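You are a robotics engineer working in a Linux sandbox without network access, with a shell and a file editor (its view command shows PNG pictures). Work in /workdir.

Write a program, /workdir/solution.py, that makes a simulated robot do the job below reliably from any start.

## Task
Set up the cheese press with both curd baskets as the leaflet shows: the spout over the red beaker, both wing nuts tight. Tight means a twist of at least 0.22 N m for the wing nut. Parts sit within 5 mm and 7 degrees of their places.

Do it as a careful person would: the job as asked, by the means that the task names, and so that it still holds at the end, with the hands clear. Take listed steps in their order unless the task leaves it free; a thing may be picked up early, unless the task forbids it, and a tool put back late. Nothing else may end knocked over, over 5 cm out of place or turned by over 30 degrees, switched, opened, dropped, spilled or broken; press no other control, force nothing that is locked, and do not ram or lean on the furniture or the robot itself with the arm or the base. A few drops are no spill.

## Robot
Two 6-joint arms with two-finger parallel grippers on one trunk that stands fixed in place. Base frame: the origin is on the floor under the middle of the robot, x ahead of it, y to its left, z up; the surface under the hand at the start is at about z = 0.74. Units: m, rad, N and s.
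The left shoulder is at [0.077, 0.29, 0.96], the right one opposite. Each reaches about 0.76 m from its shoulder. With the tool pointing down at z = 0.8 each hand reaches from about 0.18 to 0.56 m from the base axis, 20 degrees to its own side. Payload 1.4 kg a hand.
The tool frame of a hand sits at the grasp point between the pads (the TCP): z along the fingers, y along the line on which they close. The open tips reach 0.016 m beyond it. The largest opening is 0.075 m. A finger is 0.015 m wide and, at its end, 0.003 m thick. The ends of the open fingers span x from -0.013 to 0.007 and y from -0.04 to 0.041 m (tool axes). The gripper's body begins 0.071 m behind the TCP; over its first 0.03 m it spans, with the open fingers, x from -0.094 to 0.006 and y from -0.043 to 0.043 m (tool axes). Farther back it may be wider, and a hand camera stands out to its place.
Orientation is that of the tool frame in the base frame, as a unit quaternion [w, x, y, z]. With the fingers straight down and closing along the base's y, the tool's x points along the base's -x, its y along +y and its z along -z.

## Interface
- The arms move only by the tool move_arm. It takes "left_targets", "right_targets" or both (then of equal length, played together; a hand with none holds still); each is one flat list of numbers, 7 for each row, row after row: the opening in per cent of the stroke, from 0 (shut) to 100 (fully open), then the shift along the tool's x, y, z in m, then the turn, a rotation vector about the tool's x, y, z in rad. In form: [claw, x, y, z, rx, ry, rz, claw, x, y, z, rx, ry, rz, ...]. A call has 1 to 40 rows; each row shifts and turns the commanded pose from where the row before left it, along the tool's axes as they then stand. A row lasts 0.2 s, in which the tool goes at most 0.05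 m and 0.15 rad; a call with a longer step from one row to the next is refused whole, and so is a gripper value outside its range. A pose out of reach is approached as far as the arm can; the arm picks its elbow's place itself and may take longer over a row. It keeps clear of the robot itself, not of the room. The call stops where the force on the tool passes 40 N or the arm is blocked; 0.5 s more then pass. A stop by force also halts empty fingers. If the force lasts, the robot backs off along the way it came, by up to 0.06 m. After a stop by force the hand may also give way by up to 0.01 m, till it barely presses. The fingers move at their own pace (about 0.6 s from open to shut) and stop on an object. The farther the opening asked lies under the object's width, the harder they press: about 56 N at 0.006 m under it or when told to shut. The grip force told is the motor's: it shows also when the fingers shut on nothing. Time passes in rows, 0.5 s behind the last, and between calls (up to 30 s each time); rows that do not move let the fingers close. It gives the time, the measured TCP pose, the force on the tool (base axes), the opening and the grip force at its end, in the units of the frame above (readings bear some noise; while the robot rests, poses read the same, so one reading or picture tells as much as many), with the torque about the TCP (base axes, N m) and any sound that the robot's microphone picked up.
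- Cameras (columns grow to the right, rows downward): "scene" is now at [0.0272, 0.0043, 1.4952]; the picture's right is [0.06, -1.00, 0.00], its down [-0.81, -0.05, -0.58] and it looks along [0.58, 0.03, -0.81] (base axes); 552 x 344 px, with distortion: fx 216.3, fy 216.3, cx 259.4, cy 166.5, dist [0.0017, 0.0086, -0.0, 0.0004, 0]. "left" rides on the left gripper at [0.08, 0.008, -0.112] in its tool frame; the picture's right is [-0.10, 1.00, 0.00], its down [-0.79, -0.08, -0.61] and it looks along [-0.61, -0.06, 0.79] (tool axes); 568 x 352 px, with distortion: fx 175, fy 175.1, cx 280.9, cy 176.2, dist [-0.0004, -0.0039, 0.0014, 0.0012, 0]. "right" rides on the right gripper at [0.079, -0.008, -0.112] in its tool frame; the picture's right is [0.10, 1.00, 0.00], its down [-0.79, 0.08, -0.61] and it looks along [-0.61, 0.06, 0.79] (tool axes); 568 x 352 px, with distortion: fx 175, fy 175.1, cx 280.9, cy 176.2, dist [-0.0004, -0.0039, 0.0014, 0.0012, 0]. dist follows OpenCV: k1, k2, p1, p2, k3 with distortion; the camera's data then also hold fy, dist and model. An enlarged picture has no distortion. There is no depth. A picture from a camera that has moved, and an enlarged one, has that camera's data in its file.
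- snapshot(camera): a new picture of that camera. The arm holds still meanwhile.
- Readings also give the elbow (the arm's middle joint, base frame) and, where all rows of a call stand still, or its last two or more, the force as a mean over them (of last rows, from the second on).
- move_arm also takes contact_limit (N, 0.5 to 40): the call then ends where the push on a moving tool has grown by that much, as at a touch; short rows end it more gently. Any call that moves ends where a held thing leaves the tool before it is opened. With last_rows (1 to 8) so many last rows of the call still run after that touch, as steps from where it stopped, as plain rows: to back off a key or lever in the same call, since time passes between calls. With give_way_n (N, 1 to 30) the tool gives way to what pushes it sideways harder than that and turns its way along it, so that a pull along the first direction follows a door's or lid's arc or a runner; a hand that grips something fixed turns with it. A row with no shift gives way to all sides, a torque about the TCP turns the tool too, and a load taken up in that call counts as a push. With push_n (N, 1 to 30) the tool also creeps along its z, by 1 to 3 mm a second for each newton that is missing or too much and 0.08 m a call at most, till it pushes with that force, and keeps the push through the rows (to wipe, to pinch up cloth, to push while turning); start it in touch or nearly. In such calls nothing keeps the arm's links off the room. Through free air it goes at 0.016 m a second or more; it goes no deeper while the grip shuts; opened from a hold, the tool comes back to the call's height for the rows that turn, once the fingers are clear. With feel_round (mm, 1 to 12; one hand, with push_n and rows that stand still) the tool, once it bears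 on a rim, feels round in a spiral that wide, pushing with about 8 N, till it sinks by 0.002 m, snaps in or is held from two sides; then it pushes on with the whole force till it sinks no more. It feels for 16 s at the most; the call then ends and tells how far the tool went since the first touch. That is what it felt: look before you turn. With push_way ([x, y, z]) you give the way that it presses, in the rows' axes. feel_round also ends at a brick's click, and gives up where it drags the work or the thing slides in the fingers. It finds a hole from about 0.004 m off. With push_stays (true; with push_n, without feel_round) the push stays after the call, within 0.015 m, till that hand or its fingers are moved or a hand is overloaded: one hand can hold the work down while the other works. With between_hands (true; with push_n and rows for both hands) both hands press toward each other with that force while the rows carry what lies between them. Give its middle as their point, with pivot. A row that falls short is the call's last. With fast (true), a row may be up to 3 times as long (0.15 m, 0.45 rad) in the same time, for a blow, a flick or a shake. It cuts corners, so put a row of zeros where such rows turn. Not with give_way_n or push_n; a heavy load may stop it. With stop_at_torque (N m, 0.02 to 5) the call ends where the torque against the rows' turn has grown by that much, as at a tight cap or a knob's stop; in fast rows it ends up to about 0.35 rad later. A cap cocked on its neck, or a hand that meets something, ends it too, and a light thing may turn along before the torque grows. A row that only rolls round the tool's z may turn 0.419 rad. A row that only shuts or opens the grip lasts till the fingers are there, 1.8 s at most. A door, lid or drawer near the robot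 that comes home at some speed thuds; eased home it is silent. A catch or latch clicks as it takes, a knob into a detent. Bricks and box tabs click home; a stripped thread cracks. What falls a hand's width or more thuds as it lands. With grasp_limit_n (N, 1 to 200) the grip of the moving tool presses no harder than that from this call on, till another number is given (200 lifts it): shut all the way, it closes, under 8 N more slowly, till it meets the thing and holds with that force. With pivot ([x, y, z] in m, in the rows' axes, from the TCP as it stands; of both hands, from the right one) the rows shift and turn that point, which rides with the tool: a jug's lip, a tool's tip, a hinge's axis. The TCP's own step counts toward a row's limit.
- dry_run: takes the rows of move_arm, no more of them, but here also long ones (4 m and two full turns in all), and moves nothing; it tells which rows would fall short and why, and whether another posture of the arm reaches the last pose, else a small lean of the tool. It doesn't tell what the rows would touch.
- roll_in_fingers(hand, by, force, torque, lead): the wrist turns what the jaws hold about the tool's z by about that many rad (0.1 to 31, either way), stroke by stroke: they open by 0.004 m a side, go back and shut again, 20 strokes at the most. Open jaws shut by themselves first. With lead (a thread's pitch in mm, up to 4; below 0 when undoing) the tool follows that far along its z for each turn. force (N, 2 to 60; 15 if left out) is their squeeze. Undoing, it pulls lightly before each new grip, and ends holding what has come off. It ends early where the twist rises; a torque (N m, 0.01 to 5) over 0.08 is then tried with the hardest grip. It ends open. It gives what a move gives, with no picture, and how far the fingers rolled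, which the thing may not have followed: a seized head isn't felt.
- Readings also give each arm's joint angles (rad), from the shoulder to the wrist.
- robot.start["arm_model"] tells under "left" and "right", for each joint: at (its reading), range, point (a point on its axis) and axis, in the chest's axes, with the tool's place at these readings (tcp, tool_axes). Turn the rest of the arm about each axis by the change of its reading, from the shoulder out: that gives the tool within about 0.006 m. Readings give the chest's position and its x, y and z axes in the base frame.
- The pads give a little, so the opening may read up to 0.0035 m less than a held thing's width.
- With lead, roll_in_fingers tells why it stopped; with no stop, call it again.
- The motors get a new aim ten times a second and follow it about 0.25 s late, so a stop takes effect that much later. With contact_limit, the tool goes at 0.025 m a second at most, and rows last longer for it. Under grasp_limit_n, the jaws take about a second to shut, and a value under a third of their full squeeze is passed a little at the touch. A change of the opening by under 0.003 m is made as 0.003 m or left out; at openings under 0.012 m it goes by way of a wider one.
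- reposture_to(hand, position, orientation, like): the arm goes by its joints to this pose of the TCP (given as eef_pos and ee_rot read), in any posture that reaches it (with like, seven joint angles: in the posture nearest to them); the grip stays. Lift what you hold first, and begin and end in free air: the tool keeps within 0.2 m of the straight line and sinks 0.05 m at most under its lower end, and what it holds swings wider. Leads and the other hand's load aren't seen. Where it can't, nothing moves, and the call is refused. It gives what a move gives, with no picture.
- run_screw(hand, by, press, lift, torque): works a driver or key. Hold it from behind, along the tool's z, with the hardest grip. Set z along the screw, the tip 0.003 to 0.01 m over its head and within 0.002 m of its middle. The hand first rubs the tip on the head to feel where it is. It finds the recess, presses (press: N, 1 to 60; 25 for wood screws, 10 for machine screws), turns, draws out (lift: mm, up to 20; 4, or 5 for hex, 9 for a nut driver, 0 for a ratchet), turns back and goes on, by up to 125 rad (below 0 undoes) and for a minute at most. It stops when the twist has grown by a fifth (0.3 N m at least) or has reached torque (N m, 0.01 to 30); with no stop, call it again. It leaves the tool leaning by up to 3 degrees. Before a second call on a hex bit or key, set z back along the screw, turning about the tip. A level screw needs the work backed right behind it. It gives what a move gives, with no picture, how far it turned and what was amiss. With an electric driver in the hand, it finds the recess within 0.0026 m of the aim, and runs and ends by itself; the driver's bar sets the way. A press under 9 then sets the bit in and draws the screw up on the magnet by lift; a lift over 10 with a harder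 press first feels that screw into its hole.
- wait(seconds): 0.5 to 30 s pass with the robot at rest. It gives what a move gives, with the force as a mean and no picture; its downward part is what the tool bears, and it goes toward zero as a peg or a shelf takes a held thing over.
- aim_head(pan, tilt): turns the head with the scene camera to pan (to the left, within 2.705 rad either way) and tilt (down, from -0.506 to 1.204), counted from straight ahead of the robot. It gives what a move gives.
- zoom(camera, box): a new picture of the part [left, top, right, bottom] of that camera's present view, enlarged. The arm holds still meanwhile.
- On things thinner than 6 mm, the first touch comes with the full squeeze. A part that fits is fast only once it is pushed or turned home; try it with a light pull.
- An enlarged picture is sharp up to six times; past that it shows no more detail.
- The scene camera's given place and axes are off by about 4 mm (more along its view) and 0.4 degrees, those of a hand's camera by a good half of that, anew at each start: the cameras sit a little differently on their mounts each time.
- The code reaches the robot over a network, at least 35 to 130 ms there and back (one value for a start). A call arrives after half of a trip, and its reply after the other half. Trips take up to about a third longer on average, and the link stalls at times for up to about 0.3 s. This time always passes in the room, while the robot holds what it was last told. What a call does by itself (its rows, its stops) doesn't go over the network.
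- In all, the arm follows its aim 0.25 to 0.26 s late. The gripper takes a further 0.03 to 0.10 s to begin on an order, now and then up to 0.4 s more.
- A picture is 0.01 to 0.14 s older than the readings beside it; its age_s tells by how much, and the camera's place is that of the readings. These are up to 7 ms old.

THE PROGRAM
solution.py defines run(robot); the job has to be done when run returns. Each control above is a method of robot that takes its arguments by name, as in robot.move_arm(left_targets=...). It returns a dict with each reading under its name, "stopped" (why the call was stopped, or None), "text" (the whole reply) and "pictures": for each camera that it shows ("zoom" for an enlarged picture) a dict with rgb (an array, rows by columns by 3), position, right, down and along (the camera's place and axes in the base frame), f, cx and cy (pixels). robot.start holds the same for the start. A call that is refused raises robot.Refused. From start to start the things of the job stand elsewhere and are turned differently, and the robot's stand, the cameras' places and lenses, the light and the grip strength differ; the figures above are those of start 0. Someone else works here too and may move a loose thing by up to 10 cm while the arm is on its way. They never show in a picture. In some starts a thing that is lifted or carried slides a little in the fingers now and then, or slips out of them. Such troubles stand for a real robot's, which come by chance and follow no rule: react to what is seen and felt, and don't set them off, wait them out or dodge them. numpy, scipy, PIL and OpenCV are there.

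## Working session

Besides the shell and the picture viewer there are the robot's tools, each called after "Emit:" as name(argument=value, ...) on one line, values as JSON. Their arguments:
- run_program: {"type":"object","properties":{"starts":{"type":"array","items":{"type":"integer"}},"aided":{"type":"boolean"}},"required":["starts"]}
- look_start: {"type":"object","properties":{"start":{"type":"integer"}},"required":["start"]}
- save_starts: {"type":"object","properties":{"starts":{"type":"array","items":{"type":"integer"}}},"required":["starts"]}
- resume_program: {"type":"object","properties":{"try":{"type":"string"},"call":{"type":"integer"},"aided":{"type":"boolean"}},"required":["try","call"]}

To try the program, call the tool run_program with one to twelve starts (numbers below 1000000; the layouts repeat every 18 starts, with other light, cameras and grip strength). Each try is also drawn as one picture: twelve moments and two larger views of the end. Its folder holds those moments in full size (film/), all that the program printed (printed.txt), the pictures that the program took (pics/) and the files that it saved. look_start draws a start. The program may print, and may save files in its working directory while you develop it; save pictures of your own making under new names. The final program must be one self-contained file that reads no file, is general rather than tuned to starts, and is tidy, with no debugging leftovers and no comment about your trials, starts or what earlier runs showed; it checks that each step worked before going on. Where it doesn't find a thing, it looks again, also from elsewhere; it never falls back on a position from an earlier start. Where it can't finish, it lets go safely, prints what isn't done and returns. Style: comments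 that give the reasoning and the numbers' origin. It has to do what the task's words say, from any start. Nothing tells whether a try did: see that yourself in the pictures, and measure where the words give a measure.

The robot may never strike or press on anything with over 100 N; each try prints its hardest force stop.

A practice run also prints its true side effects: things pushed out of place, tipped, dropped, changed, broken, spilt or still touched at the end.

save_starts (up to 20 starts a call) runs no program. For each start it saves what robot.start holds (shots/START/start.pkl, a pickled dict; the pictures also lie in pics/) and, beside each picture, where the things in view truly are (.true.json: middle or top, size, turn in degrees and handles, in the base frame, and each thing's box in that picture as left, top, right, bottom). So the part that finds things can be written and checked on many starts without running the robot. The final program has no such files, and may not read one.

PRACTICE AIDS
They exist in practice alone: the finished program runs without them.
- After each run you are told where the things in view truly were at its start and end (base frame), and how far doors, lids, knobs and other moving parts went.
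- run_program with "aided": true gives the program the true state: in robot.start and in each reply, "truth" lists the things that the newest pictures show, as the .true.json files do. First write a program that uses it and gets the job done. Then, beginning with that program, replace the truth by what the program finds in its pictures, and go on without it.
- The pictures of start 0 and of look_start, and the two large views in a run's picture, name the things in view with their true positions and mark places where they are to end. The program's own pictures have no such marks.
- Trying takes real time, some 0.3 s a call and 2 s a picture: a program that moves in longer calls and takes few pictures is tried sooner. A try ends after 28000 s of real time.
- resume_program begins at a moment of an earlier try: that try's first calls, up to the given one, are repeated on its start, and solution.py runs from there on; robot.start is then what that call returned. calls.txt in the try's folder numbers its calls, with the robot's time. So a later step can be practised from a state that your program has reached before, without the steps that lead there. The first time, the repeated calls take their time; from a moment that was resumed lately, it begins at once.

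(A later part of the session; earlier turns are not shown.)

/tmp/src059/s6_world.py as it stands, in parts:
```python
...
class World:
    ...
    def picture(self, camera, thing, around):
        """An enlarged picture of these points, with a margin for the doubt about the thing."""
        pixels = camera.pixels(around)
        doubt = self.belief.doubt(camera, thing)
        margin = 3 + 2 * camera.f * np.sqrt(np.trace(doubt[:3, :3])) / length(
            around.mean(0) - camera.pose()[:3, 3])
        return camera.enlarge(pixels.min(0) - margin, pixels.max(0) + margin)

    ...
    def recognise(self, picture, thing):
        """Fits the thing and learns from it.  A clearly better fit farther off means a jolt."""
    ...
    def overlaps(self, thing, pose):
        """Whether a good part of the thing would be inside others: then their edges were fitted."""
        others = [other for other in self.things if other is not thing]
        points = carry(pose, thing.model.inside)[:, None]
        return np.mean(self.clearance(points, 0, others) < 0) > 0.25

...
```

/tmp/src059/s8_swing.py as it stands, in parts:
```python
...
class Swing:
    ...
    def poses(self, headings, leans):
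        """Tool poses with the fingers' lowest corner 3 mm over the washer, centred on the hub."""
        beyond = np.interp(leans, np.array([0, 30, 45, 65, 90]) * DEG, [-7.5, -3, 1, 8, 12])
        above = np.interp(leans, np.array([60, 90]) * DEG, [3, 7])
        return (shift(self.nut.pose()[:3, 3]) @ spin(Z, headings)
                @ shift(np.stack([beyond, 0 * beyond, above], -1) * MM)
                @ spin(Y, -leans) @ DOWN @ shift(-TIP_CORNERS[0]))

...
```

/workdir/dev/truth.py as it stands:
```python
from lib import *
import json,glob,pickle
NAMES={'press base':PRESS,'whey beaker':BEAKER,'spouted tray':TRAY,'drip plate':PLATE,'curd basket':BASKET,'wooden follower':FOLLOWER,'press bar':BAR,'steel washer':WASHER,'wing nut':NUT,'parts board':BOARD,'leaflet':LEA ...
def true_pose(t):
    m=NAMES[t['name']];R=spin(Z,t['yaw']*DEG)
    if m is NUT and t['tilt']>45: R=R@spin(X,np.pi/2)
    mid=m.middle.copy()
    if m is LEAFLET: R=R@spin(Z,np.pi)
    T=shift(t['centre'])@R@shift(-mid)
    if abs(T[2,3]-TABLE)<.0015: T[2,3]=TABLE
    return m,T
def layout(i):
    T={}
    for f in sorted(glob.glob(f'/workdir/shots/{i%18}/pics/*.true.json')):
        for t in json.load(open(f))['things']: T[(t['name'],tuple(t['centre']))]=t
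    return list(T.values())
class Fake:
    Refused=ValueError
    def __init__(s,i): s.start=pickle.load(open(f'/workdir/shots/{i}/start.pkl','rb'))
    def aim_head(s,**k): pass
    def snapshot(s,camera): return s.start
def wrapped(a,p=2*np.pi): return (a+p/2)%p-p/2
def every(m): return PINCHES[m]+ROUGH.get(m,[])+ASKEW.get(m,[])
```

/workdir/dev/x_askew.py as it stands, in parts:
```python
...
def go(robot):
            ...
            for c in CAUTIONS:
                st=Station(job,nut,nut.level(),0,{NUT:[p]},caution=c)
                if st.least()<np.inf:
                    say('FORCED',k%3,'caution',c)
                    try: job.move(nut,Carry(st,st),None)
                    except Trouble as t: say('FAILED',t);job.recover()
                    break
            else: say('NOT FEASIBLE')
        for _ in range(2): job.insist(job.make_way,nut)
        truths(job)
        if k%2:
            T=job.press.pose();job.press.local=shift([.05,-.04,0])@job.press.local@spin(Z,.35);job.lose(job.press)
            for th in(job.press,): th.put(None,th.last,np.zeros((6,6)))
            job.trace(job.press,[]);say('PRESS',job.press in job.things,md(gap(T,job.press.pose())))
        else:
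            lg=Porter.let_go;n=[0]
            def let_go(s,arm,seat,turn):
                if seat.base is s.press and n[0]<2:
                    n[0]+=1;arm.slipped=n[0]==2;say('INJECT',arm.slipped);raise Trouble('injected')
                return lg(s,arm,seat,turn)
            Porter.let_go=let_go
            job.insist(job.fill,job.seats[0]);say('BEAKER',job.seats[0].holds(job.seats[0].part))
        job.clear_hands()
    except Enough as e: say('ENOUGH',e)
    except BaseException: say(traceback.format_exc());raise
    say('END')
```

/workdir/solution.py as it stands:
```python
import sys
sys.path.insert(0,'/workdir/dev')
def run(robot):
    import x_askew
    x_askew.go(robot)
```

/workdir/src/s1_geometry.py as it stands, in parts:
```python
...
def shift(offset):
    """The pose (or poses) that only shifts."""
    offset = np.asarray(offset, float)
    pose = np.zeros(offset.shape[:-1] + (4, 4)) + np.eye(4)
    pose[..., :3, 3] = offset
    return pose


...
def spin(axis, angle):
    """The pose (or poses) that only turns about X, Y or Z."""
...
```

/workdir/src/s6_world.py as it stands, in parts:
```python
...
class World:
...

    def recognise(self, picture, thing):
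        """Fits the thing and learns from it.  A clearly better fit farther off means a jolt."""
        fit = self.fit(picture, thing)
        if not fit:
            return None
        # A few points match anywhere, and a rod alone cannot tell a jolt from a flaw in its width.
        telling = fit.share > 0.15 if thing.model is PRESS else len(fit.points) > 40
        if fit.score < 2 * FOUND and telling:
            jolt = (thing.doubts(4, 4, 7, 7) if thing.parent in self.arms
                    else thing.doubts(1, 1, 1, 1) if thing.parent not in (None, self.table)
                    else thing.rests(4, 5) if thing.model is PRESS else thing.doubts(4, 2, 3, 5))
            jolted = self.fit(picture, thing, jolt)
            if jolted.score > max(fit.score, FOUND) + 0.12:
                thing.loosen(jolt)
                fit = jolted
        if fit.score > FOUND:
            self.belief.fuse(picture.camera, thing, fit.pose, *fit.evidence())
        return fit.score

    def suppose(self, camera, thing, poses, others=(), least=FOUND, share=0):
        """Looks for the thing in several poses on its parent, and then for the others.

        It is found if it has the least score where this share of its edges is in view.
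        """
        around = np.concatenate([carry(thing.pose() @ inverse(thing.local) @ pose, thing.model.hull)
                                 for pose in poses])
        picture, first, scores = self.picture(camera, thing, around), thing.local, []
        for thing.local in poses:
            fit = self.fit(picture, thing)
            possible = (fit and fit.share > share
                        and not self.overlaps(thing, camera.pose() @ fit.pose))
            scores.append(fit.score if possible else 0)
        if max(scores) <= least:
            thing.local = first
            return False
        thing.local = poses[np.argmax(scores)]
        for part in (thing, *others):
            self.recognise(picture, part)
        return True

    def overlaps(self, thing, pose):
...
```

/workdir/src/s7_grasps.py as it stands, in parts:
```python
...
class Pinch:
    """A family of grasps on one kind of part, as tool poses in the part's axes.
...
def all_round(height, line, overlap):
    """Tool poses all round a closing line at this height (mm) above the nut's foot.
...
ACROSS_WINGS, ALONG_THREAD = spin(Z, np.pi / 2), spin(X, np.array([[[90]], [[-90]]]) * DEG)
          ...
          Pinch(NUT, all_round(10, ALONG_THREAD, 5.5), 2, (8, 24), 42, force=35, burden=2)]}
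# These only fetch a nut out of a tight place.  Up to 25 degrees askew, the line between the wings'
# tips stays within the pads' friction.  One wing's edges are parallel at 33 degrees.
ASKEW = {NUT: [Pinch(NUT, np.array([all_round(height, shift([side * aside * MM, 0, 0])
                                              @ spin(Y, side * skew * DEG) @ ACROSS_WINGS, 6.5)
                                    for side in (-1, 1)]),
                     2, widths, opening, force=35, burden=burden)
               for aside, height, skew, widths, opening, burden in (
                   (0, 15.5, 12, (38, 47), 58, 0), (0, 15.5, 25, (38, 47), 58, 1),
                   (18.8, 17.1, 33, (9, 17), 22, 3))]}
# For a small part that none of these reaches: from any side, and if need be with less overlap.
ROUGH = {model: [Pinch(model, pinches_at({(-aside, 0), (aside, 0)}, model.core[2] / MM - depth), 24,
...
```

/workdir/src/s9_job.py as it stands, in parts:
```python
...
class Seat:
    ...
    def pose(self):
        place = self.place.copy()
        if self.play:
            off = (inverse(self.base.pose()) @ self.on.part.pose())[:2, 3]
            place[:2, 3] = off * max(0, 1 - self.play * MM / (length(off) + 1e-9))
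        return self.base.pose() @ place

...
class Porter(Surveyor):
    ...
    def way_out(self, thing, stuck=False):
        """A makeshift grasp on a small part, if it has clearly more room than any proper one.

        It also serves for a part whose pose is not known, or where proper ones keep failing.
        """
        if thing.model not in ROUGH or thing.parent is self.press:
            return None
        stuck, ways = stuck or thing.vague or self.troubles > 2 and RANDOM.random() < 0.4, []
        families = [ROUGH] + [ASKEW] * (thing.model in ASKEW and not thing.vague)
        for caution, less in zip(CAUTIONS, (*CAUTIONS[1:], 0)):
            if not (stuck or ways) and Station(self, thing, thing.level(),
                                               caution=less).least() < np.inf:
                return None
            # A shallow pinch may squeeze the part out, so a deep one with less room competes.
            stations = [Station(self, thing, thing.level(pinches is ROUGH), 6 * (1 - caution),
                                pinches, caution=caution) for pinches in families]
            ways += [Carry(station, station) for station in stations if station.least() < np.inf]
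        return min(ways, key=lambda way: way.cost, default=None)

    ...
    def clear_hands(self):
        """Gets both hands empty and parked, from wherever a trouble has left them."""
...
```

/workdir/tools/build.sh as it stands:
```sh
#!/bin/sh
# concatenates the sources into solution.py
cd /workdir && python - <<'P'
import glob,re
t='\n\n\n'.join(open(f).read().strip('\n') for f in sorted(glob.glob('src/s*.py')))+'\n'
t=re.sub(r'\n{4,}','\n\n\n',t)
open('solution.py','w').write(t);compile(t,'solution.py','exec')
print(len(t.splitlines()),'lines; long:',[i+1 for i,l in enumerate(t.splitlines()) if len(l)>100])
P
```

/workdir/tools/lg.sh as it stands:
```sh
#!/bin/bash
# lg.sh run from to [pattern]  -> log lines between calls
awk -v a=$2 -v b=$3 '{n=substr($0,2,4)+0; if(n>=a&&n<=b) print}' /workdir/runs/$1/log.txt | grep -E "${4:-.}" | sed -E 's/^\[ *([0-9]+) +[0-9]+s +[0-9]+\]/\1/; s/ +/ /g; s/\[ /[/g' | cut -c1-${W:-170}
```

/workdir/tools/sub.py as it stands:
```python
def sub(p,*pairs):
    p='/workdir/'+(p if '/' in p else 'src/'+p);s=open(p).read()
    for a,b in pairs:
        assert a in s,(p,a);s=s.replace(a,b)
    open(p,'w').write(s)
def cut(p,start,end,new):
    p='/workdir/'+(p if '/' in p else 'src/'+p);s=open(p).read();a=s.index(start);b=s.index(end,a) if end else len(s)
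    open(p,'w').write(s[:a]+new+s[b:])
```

```bash
cd /workdir && cat > /tmp/e3.py <<'EOF'
import sys; sys.path.insert(0,'/workdir/tools')
from sub import *
cut('s7_grasps.py',"# These only fetch a nut out","# For a small part that none",
'''# This only fetches a nut out of a tight place, by one wing: its edges are parallel at 33 degrees.
BY_A_WING = {NUT: [Pinch(NUT, np.array([
    all_round(17.1, shift([side * 18.8 * MM, 0, 0]) @ spin(Y, side * 33 * DEG) @ ACROSS_WINGS, 4.5)
    for side in (-1, 1)]), 2, (9, 17), 28, force=35)]}
''')
sub('s9_job.py',("[ASKEW] * (thing.model in ASKEW and not thing.vague)","[BY_A_WING] * (thing.model is NUT and not thing.vague)"))
sub('s6_world.py',
('''    def recognise(self, picture, thing):
        """Fits the thing and learns from it.  A clearly better fit farther off means a jolt."""
        fit = self.fit(picture, thing)
''','''    def recognise(self, picture, thing, fit=None):
        """Fits the thing and learns from it.  A clearly better fit farther off means a jolt."""
        fit = fit or self.fit(picture, thing)
'''),
('''        picture, first, scores = self.picture(camera, thing, around), thing.local, []
''','''        picture, first, best = self.picture(camera, thing, around), thing.local, None
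'''),
('''            possible = (fit and fit.share > share
                        and not self.overlaps(thing, camera.pose() @ fit.pose))
            scores.append(fit.score if possible else 0)
        if max(scores) <= least:
            thing.local = first
            return False
        thing.local = poses[np.argmax(scores)]
        for part in (thing, *others):
            self.recognise(picture, part)
        return True
''','''            if (fit and fit.score > least and fit.share > share
                    and not self.overlaps(thing, camera.pose() @ fit.pose)):
                least, best = fit.score, (thing.local, fit)
        thing.local, fit = best or (first, None)
        if fit:
            self.recognise(picture, thing, fit)
            for other in others:
                self.recognise(picture, other)
        return bool(fit)
'''))
sub('dev/truth.py',("ASKEW.get","BY_A_WING.get"))
cut('dev/x_askew.py',"        if k%3:","        for _ in range(2)","")
cut('dev/x_askew.py',"        if k%2:","        job.clear_hands()","")
EOF
python /tmp/e3.py; sed -n '/^class Fit/,/^$/p' src/s5_vision.py | head -12; (timeout 250 python dev/t74.py 2 8 x > /tmp/a.txt 2>&1 &) ; timeout 250 python dev/t74.py 1 9; sleep 8; cat /tmp/a.txt
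```

```text
class Fit:
    """Fits a model's visible edge points to a picture, near an expected pose."""

0 [0.178 0.113] yaw 65 :: r10/7.8 lean -5 >[ 0.36 -0.25]t90 8s
1 [0.178 0.113] yaw 65 :: l1/10.5 lean -15 >[0.34 0.4 ]t0 9s
2 [0.178 0.113] yaw 65 :: l1/11.2 lean -15 >[ 0.4  -0.08]t0 9s
3 [0.178 0.113] yaw 65 :: l1/9.3 lean -15 >[0.38 0.23]t0 7s
4 [0.178 0.113] yaw 65 :: l2/13.5 lean -15 >[ 0.33 -0.25]t0 10s
5 [0.178 0.113] yaw 65 :: r10/7.3 lean -5 >[ 0.34 -0.23]t90 6s
6 [0.178 0.113] yaw 65 :: l10/7.1 lean -5 >[0.37 0.41]t90 7s
7 [0.178 0.113] yaw 65 :: l10/7.1 lean -5 >[0.41 0.41]t90 2s
8 [0.178 0.113] yaw 65 :: r10/8.5 lean -5 >[ 0.34 -0.09]t90 3s
0 [0.173 0.113] yaw -48 ::  6s
1 [0.181 0.113] yaw 43 :: l10/8.8 lean -5 >[0.36 0.38]t90 6s
2 [0.173 0.113] yaw -44 :: r4/18.2 lean -10 >[ 0.37 -0.11]t0 6s
3 [0.176 0.113] yaw -100 :: l2/14.1 lean -20 >[ 0.32 -0.09]t90 8s
4 [0.174 0.113] yaw -6 :: l3/11.0 lean -20 >[0.29 0.38]t90 8s
5 [0.168 0.113] yaw -23 :: l5/23.5 lean -20 >[0.37 0.39]t0 5s
6 [0.182 0.113] yaw 127 :: l10/7.2 lean -5 >[0.38 0.41]t90 8s
7 [0.169 0.113] yaw 26 :: l10/8.0 lean -10 >[0.32 0.39]t90 7s
```

Emit:
run_program(starts=[28,64,82,100,136,154,226,244], aided=true)

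```text
start 28: the program ran to its end; ended at 230 s after 197 calls; force stops 0; side effects: none; picture: runs/061_start28/film.png
truly, at the start (base frame, m): press base middle [0.331, 0.072, 0.851], turned -88.0 degrees; whey beaker middle [0.506, 0.132, 0.756], turned -121.0 degrees; spouted tray middle [0.229, -0.134, 0.749], turned -105.0 degrees; drip plate middle [0.536, -0.047, 0.752], turned -83.0 degrees; curd basket middle [0.253, 0.281, 0.766], turned 4.0 degrees; wooden follower middle [0.288, 0.457, 0.756], turned -136.0 degrees; curd basket middle [0.47, 0.31, 0.766], turned 65.0 degrees; wooden follower middle [0.526, 0.464, 0.756], turned 173.0 degrees; press bar middle [0.404, -0.439, 0.749], turned 138.0 degrees; steel washer middle [0.452, -0.165, 0.757], turned -84.0 degrees; steel washer middle [0.498, -0.16, 0.757], turned -84.0 degrees; wing nut middle [0.18, 0.112, 0.748], turned 65.0 degrees; wing nut middle [0.431, -0.292, 0.748], turned 162.0 degrees; parts board middle [0.427, -0.167, 0.748], turned -84.0 degrees; leaflet middle [0.725, 0.171, 0.873], turned -86.0 degrees
truly, at the end (base frame, m): press base middle [0.331, 0.072, 0.851], turned -88.0 degrees; whey beaker middle [0.506, 0.132, 0.756], turned -121.0 degrees; spouted tray middle [0.229, -0.134, 0.749], turned -105.0 degrees; drip plate middle [0.536, -0.047, 0.752], turned -83.0 degrees; curd basket middle [0.253, 0.281, 0.766], turned 4.0 degrees; wooden follower middle [0.288, 0.457, 0.756], turned -136.0 degrees; curd basket middle [0.47, 0.31, 0.766], turned 65.0 degrees; wooden follower middle [0.526, 0.464, 0.756], turned 173.0 degrees; press bar middle [0.404, -0.439, 0.749], turned 138.0 degrees; steel washer middle [0.452, -0.165, 0.757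], turned -84.0 degrees; steel washer middle [0.498, -0.16, 0.757], turned -84.0 degrees; wing nut middle [0.373, 0.362, 0.748], turned 154.0 degrees; wing nut middle [0.431, -0.292, 0.748], turned 162.0 degrees

start 64: the program ran to its end; ended at 359 s after 317 calls; force stops 0; side effects: none; picture: runs/061_start64/film.png
truly, at the start (base frame, m): press base middle [0.331, 0.072, 0.851], turned -88.0 degrees; whey beaker middle [0.506, 0.132, 0.756], turned -121.0 degrees; spouted tray middle [0.229, -0.134, 0.749], turned -105.0 degrees; drip plate middle [0.536, -0.047, 0.752], turned -83.0 degrees; curd basket middle [0.253, 0.281, 0.766], turned 4.0 degrees; wooden follower middle [0.288, 0.457, 0.756], turned -136.0 degrees; curd basket middle [0.47, 0.31, 0.766], turned 65.0 degrees; wooden follower middle [0.526, 0.464, 0.756], turned 173.0 degrees; press bar middle [0.404, -0.439, 0.749], turned 138.0 degrees; steel washer middle [0.452, -0.165, 0.757], turned -84.0 degrees; steel washer middle [0.498, -0.16, 0.757], turned -84.0 degrees; wing nut middle [0.18, 0.112, 0.748], turned 65.0 degrees; wing nut middle [0.431, -0.292, 0.748], turned 162.0 degrees; parts board middle [0.427, -0.167, 0.748], turned -84.0 degrees; leaflet middle [0.725, 0.171, 0.873], turned -86.0 degrees
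truly, at the end (base frame, m): press base middle [0.331, 0.072, 0.851], turned -88.0 degrees; whey beaker middle [0.506, 0.132, 0.756], turned -121.0 degrees; spouted tray middle [0.229, -0.134, 0.749], turned -105.0 degrees; drip plate middle [0.536, -0.047, 0.752], turned -83.0 degrees; curd basket middle [0.253, 0.281, 0.766], turned 4.0 degrees; wooden follower middle [0.288, 0.457, 0.756], turned -136.0 degrees; curd basket middle [0.47, 0.31, 0.766], turned 65.0 degrees; wooden follower middle [0.526, 0.464, 0.756], turned 173.0 degrees; press bar middle [0.404, -0.439, 0.749], turned 138.0 degrees; steel washer middle [0.452, -0.165, 0.757], turned -84.0 degrees; steel washer middle [0.498, -0.16, 0.757], turned -84.0 degrees; wing nut middle [0.358, -0.093, 0.748], turned -99.0 degrees; wing nut middle [0.431, -0.292, 0.748], turned 162.0 degrees

start 82: the program ran to its end; ended at 264 s after 236 calls; force stops 0; side effects: none; picture: runs/061_start82/film.png
truly, at the start (base frame, m): press base middle [0.331, 0.072, 0.851], turned -88.0 degrees; whey beaker middle [0.506, 0.132, 0.756], turned -121.0 degrees; spouted tray middle [0.229, -0.134, 0.749], turned -105.0 degrees; drip plate middle [0.536, -0.047, 0.752], turned -83.0 degrees; curd basket middle [0.253, 0.281, 0.766], turned 4.0 degrees; wooden follower middle [0.288, 0.457, 0.756], turned -136.0 degrees; curd basket middle [0.47, 0.31, 0.766], turned 65.0 degrees; wooden follower middle [0.526, 0.464, 0.756], turned 173.0 degrees; press bar middle [0.404, -0.439, 0.749], turned 138.0 degrees; steel washer middle [0.452, -0.165, 0.757], turned -84.0 degrees; steel washer middle [0.498, -0.16, 0.757], turned -84.0 degrees; wing nut middle [0.18, 0.112, 0.748], turned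 65.0 degrees; wing nut middle [0.431, -0.292, 0.748], turned 162.0 degrees; parts board middle [0.427, -0.167, 0.748], turned -84.0 degrees
truly, at the end (base frame, m): press base middle [0.331, 0.072, 0.851], turned -88.0 degrees; whey beaker middle [0.506, 0.132, 0.756], turned -121.0 degrees; spouted tray middle [0.229, -0.134, 0.749], turned -105.0 degrees; drip plate middle [0.536, -0.047, 0.752], turned -83.0 degrees; curd basket middle [0.253, 0.281, 0.766], turned 4.0 degrees; wooden follower middle [0.288, 0.457, 0.756], turned -136.0 degrees; curd basket middle [0.47, 0.31, 0.766], turned 65.0 degrees; wooden follower middle [0.526, 0.464, 0.756], turned 173.0 degrees; press bar middle [0.404, -0.439, 0.749], turned 138.0 degrees; steel washer middle [0.452, -0.165, 0.757], turned -84.0 degrees; steel washer middle [0.498, -0.16, 0.757], turned -84.0 degrees; wing nut middle [0.404, -0.089, 0.751], turned 90.0 degrees; wing nut middle [0.431, -0.292, 0.748], turned 162.0 degrees
Trouble: the fingers missed the wing nut.

start 100: the program ran to its end; ended at 212 s after 182 calls; force stops 0; side effects: none; picture: runs/061_start100/film.png
truly, at the start (base frame, m): press base middle [0.331, 0.072, 0.851], turned -88.0 degrees; whey beaker middle [0.506, 0.132, 0.756], turned -121.0 degrees; spouted tray middle [0.229, -0.134, 0.749], turned -105.0 degrees; drip plate middle [0.536, -0.047, 0.752], turned -83.0 degrees; curd basket middle [0.253, 0.281, 0.766], turned 4.0 degrees; wooden follower middle [0.288, 0.457, 0.756], turned -136.0 degrees; curd basket middle [0.47, 0.31, 0.766], turned 65.0 degrees; wooden follower middle [0.526, 0.464, 0.756], turned 173.0 degrees; press bar middle [0.404, -0.439, 0.749], turned 138.0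 degrees; steel washer middle [0.452, -0.165, 0.757], turned -84.0 degrees; steel washer middle [0.498, -0.16, 0.757], turned -84.0 degrees; wing nut middle [0.18, 0.112, 0.748], turned 65.0 degrees; wing nut middle [0.431, -0.292, 0.748], turned 162.0 degrees; parts board middle [0.427, -0.167, 0.748], turned -84.0 degrees
truly, at the end (base frame, m): press base middle [0.331, 0.072, 0.851], turned -88.0 degrees; whey beaker middle [0.506, 0.132, 0.756], turned -121.0 degrees; spouted tray middle [0.229, -0.134, 0.749], turned -105.0 degrees; drip plate middle [0.536, -0.047, 0.752], turned -83.0 degrees; curd basket middle [0.253, 0.281, 0.766], turned 4.0 degrees; wooden follower middle [0.288, 0.457, 0.756], turned -136.0 degrees; curd basket middle [0.47, 0.31, 0.766], turned 65.0 degrees; wooden follower middle [0.526, 0.464, 0.756], turned 173.0 degrees; press bar middle [0.404, -0.439, 0.749], turned 138.0 degrees; steel washer middle [0.452, -0.165, 0.757], turned -84.0 degrees; steel washer middle [0.498, -0.16, 0.757], turned -84.0 degrees; wing nut middle [0.369, 0.25, 0.748], turned 14.0 degrees; wing nut middle [0.431, -0.292, 0.748], turned 162.0 degrees

start 136: the program ran to its end; ended at 215 s after 206 calls; force stops 0; side effects: none; picture: runs/061_start136/film.png
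truly, at the start (base frame, m): press base middle [0.331, 0.072, 0.851], turned -88.0 degrees; whey beaker middle [0.506, 0.132, 0.756], turned -121.0 degrees; spouted tray middle [0.229, -0.134, 0.749], turned -105.0 degrees; drip plate middle [0.536, -0.047, 0.752], turned -83.0 degrees; curd basket middle [0.253, 0.281, 0.766], turned 4.0 degrees; wooden follower middle [0.288, 0.457, 0.756], turned -136.0 degrees; curd basket middle [0.47, 0.31, 0.766], turned 65.0 degrees; wooden follower middle [0.526, 0.464, 0.756], turned 173.0 degrees; press bar middle [0.404, -0.439, 0.749], turned 138.0 degrees; steel washer middle [0.452, -0.165, 0.757], turned -84.0 degrees; steel washer middle [0.498, -0.16, 0.757], turned -84.0 degrees; wing nut middle [0.18, 0.112, 0.748], turned 65.0 degrees; wing nut middle [0.431, -0.292, 0.748], turned 162.0 degrees; parts board middle [0.427, -0.167, 0.748], turned -84.0 degrees
truly, at the end (base frame, m): press base middle [0.331, 0.072, 0.851], turned -88.0 degrees; whey beaker middle [0.506, 0.132, 0.756], turned -121.0 degrees; spouted tray middle [0.229, -0.134, 0.749], turned -105.0 degrees; drip plate middle [0.536, -0.047, 0.752], turned -83.0 degrees; curd basket middle [0.253, 0.281, 0.766], turned 4.0 degrees; wooden follower middle [0.288, 0.457, 0.756], turned -136.0 degrees; curd basket middle [0.47, 0.31, 0.766], turned 65.0 degrees; wooden follower middle [0.526, 0.464, 0.756], turned 173.0 degrees; press bar middle [0.404, -0.439, 0.749], turned 138.0 degrees; steel washer middle [0.452, -0.165, 0.757], turned -84.0 degrees; steel washer middle [0.498, -0.16, 0.757], turned -84.0 degrees; wing nut middle [0.348, 0.379, 0.748], turned 131.0 degrees; wing nut middle [0.431, -0.292, 0.748], turned 162.0 degrees

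start 154: the program ran to its end; ended at 235 s after 193 calls; force stops 0; side effects: none; picture: runs/061_start154/film.png
truly, at the start (base frame, m): press base middle [0.331, 0.072, 0.851], turned -88.0 degrees; whey beaker middle [0.506, 0.132, 0.756], turned -121.0 degrees; spouted tray middle [0.229, -0.134, 0.749], turned -105.0 degrees; drip plate middle [0.536, -0.047, 0.752], turned -83.0 degrees; curd basket middle [0.253, 0.281, 0.766], turned 4.0 degrees; wooden follower middle [0.288, 0.457, 0.756], turned -136.0 degrees; curd basket middle [0.471, 0.31, 0.766], turned 65.0 degrees; wooden follower middle [0.526, 0.464, 0.756], turned 173.0 degrees; press bar middle [0.404, -0.439, 0.749], turned 138.0 degrees; steel washer middle [0.452, -0.165, 0.757], turned -84.0 degrees; steel washer middle [0.498, -0.16, 0.757], turned -84.0 degrees; wing nut middle [0.18, 0.112, 0.748], turned 65.0 degrees; wing nut middle [0.431, -0.292, 0.748], turned 162.0 degrees; parts board middle [0.427, -0.168, 0.748], turned -84.0 degrees; leaflet middle [0.725, 0.17, 0.873], turned -86.0 degrees
truly, at the end (base frame, m): press base middle [0.331, 0.072, 0.851], turned -88.0 degrees; whey beaker middle [0.506, 0.132, 0.756], turned -121.0 degrees; spouted tray middle [0.229, -0.134, 0.749], turned -105.0 degrees; drip plate middle [0.536, -0.047, 0.752], turned -83.0 degrees; curd basket middle [0.253, 0.281, 0.766], turned 4.0 degrees; wooden follower middle [0.288, 0.457, 0.756], turned -136.0 degrees; curd basket middle [0.471, 0.31, 0.766], turned 65.0 degrees; wooden follower middle [0.526, 0.464, 0.756], turned 173.0 degrees; press bar middle [0.404, -0.439, 0.749], turned 138.0 degrees; steel washer middle [0.452, -0.165, 0.757], turned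 -84.0 degrees; steel washer middle [0.498, -0.16, 0.757], turned -84.0 degrees; wing nut middle [0.367, 0.376, 0.748], turned -38.0 degrees; wing nut middle [0.431, -0.292, 0.748], turned 162.0 degrees

start 226: the program ran to its end; ended at 201 s after 173 calls; force stops 0; side effects: none; picture: runs/061_start226/film.png
truly, at the start (base frame, m): press base middle [0.331, 0.072, 0.851], turned -88.0 degrees; whey beaker middle [0.506, 0.132, 0.756], turned -121.0 degrees; spouted tray middle [0.229, -0.134, 0.749], turned -105.0 degrees; drip plate middle [0.536, -0.047, 0.752], turned -83.0 degrees; curd basket middle [0.253, 0.281, 0.766], turned 4.0 degrees; wooden follower middle [0.288, 0.457, 0.756], turned -136.0 degrees; curd basket middle [0.47, 0.31, 0.766], turned 65.0 degrees; wooden follower middle [0.526, 0.464, 0.756], turned 173.0 degrees; press bar middle [0.404, -0.439, 0.749], turned 138.0 degrees; steel washer middle [0.452, -0.165, 0.757], turned -84.0 degrees; steel washer middle [0.498, -0.16, 0.757], turned -84.0 degrees; wing nut middle [0.18, 0.112, 0.748], turned 65.0 degrees; wing nut middle [0.431, -0.292, 0.748], turned 162.0 degrees; parts board middle [0.427, -0.167, 0.748], turned -84.0 degrees
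truly, at the end (base frame, m): press base middle [0.331, 0.072, 0.851], turned -88.0 degrees; whey beaker middle [0.506, 0.132, 0.756], turned -121.0 degrees; spouted tray middle [0.229, -0.134, 0.749], turned -105.0 degrees; drip plate middle [0.536, -0.047, 0.752], turned -83.0 degrees; curd basket middle [0.253, 0.281, 0.766], turned 4.0 degrees; wooden follower middle [0.288, 0.457, 0.756], turned -136.0 degrees; curd basket middle [0.47, 0.31, 0.766], turned 65.0 degrees; wooden follower middle [0.526, 0.464, 0.756], turned 173.0 degrees; press bar middle [0.404, -0.439, 0.749], turned 138.0 degrees; steel washer middle [0.452, -0.165, 0.757], turned -84.0 degrees; steel washer middle [0.498, -0.16, 0.757], turned -84.0 degrees; wing nut middle [0.401, 0.421, 0.748], turned 81.0 degrees; wing nut middle [0.431, -0.292, 0.748], turned 162.0 degrees

start 244: the program ran to its end; ended at 196 s after 206 calls; force stops 0; side effects: none; picture: runs/061_start244/film.png
truly, at the start (base frame, m): press base middle [0.331, 0.072, 0.851], turned -88.0 degrees; whey beaker middle [0.506, 0.132, 0.756], turned -121.0 degrees; spouted tray middle [0.229, -0.134, 0.749], turned -105.0 degrees; drip plate middle [0.536, -0.047, 0.752], turned -83.0 degrees; curd basket middle [0.253, 0.281, 0.766], turned 4.0 degrees; wooden follower middle [0.288, 0.457, 0.756], turned -136.0 degrees; curd basket middle [0.471, 0.31, 0.766], turned 65.0 degrees; wooden follower middle [0.526, 0.464, 0.756], turned 173.0 degrees; press bar middle [0.404, -0.439, 0.749], turned 138.0 degrees; steel washer middle [0.452, -0.165, 0.757], turned -84.0 degrees; steel washer middle [0.498, -0.16, 0.757], turned -84.0 degrees; wing nut middle [0.18, 0.112, 0.748],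 turned 65.0 degrees; wing nut middle [0.431, -0.292, 0.748], turned 162.0 degrees; parts board middle [0.427, -0.168, 0.748], turned -84.0 degrees; leaflet middle [0.725, 0.17, 0.873], turned -86.0 degrees
truly, at the end (base frame, m): press base middle [0.331, 0.072, 0.851], turned -88.0 degrees; whey beaker middle [0.506, 0.132, 0.756], turned -121.0 degrees; spouted tray middle [0.229, -0.134, 0.749], turned -105.0 degrees; drip plate middle [0.536, -0.047, 0.752], turned -83.0 degrees; curd basket middle [0.253, 0.281, 0.766], turned 4.0 degrees; wooden follower middle [0.288, 0.457, 0.756], turned -136.0 degrees; curd basket middle [0.471, 0.31, 0.766], turned 65.0 degrees; wooden follower middle [0.526, 0.464, 0.756], turned 173.0 degrees; press bar middle [0.404, -0.439, 0.749], turned 138.0 degrees; steel washer middle [0.452, -0.165, 0.757], turned -84.0 degrees; steel washer middle [0.498, -0.16, 0.757], turned -84.0 degrees; wing nut middle [0.405, 0.452, 0.748], turned 74.0 degrees; wing nut middle [0.431, -0.292, 0.748], turned 162.0 degrees
```

```bash
cd /workdir; for s in 28 64 82 100 136 154 226 244; do echo "== $s"; grep -E "FORCED|FAILED|NOT FEAS|>> move wing|moved wing|TROUBLE|>> peek|grip .* 0.0 ->|Trace" runs/061_start$s/log.txt | cut -c1-150 | head -10; done
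```

```text
== 28
[  89   108s  161] >> peek tray
[ 138   151s  225] >> peek wing nut
[ 148   175s  246] >> move wing nut [0.17  0.113 0.749] left pinch 10 cost 8.6 lean -11 tilt 91 roll -2 to AWAY
[ 165   194s  262] grip left 0.0 -> 12.5 32.1N
[ 195   226s  313] == moved wing nut off seat  | est-true [-1.2 -1.4  0.1] true [0.373, 0.362, 0.748] tilt 90 yaw 154.0
== 64
[  82    92s  139] >> peek tray
[ 255   266s  364] >> peek wing nut
[ 265   288s  381] >> move wing nut [0.168 0.123 0.75 ] left pinch 10 cost 8.0 lean -10 tilt 90 roll 1 to AWAY
[ 284   320s  402] grip left 0.0 -> 12.0 33.5N
[ 315   356s  443] == moved wing nut off seat  | est-true [-0.5  4.2  1. ] true [0.358, -0.093, 0.748] tilt 90 yaw -99.0
== 82
[  81    97s  140] >> peek tray
[ 122   116s  186] >> peek wing nut
[ 135   143s  209] >> move wing nut [0.17  0.131 0.749] left pinch 10 cost 8.6 lean -10 tilt 90 roll 1 to AWAY
[ 162   176s  235] grip left 0.0 -> 0.0 0.0N
[ 162   176s  235] !! TROUBLE the fingers missed the wing nut @ pick_up:414 < move:384
[ 188   186s  263] >> peek wing nut
[ 196   209s  294] >> move wing nut [0.161 0.125 0.749] left pinch 2 cost 14.6 lean -25 tilt 90 roll -17 to chassis [ 0.402 -0.08   0.74 ] tilt 0
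[ 213   232s  315] grip left 0.0 -> 42.0 33.0N
[ 232   254s  342] == moved wing nut off seat [-1.3  0.3  0.3] [  2.    0.2 160.6] | est-true [-2.2  9.7  0.8] true [0.404, -0.089, 0.751] tilt 0 yaw 
== 100
[  76    98s  143] >> peek tray
[ 110   126s  190] >> peek wing nut
[ 122   152s  213] >> move wing nut [0.167 0.112 0.748] left pinch 10 cost 8.0 lean -11 tilt 91 roll 2 to AWAY
[ 142   170s  228] grip left 0.0 -> 11.8 33.7N
[ 180   209s  292] == moved wing nut off seat  | est-true [-0.1 -6.6  0.4] true [0.369, 0.25, 0.748] tilt 90 yaw 14.0
== 136
[  85    93s  143] >> peek tray
[ 142   137s  208] >> peek wing nut
[ 159   167s  237] >> move wing nut [0.17  0.123 0.749] left pinch 10 cost 8.5 lean -10 tilt 90 roll -2 to AWAY
[ 173   183s  250] grip left 0.0 -> 11.9 30.3N
[ 204   211s  297] == moved wing nut off seat  | est-true [-1.3  8.1  0.4] true [0.348, 0.379, 0.748] tilt 90 yaw 131.0
== 154
[  76    94s  141] >> peek tray
[ 125   140s  209] >> peek wing nut
[ 138   166s  234] >> move wing nut [0.17  0.134 0.75 ] left pinch 10 cost 8.3 lean -10 tilt 90 roll 0 to AWAY
[ 158   197s  260] grip left 0.0 -> 12.1 34.0N
[ 191   231s  312] == moved wing nut off seat  | est-true [ 0.2 15.3  0.6] true [0.367, 0.376, 0.748] tilt 90 yaw -38.0
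== 226
[  81   102s  146] >> peek tray
[ 117   128s  190] >> peek wing nut
[ 128   156s  214] >> move wing nut [0.169 0.113 0.75 ] left pinch 10 cost 8.0 lean -4 tilt 89 roll 1 to AWAY
[ 142   170s  225] grip left 0.0 -> 12.2 33.7N
[ 171   197s  266] == moved wing nut off seat  | est-true [-1.3 -2.5  0.2] true [0.401, 0.421, 0.748] tilt 90 yaw 81.0
== 244
[  92    96s  145] >> peek tray
[ 128   115s  185] >> peek wing nut
[ 153   148s  221] >> move wing nut [0.17  0.115 0.749] left pinch 10 cost 8.8 lean -10 tilt 90 roll -3 to AWAY
[ 171   165s  237] grip left 0.0 -> 11.7 34.4N
[ 204   193s  280] == moved wing nut off seat  | est-true [-0.9 -2.4  0.3] true [0.405, 0.452, 0.748] tilt 90 yaw 74.0
```

```bash
cd /workdir && W=170 tools/lg.sh 061_start82 135 163 | cut -c1-170 | tail -14; tools/build.sh && awk 'length>100' solution.py | head; python -m pyflakes solution.py 2>/dev/null | head; wc -l solution.py; cp solution.py keep/sol_062.py
```

```text
138 travel left to [0.202 0.14 0.802] q [-0.7 0.25 0.78 -0.99 -0.09 0.79]
140 settle left miss [1.4 0.1 -0.1] 0.22 lead [1.8 0.4 0. ] [-0.1 -0. 0.1]
146 fit left wing nut not in view
147 fit scene wing nut not in view
149 settle left miss [-0.3 -1.1 -0.2] 0.32 lead [0.3 1.1 -0. ] [-0.1 0. 0.1]
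150 fit scene wing nut n=21 sc=0.79 d=[-0.3 -2.7 -0.6] [-0.4 0.1 0. ] chi=1.7 sig=[1.7 1.5 1.3]
152 settle left miss [0.7 -0.4 -1.6] 0.07 lead [-0.5 0.8 -0. ] [-0.1 0.1 0.1]
160 lower left above 0.8 miss [-0.7 0.9 -0.8] F [-0.4, 0.7, 8.4]
161 STOPPED stopped in row 1 (left hand): the held thing left the tool; the commanded pose is now the measured one
162 grip left 0.0 -> 0.0 0.0N
162 !! TROUBLE the fingers missed the wing nut @ pick_up:414 < move:384
162 >> recover 
162 >> clear_hands 
163 grip left 16.0 -> 15.9 0.1N
2600 lines; long: []
2600 solution.py
```

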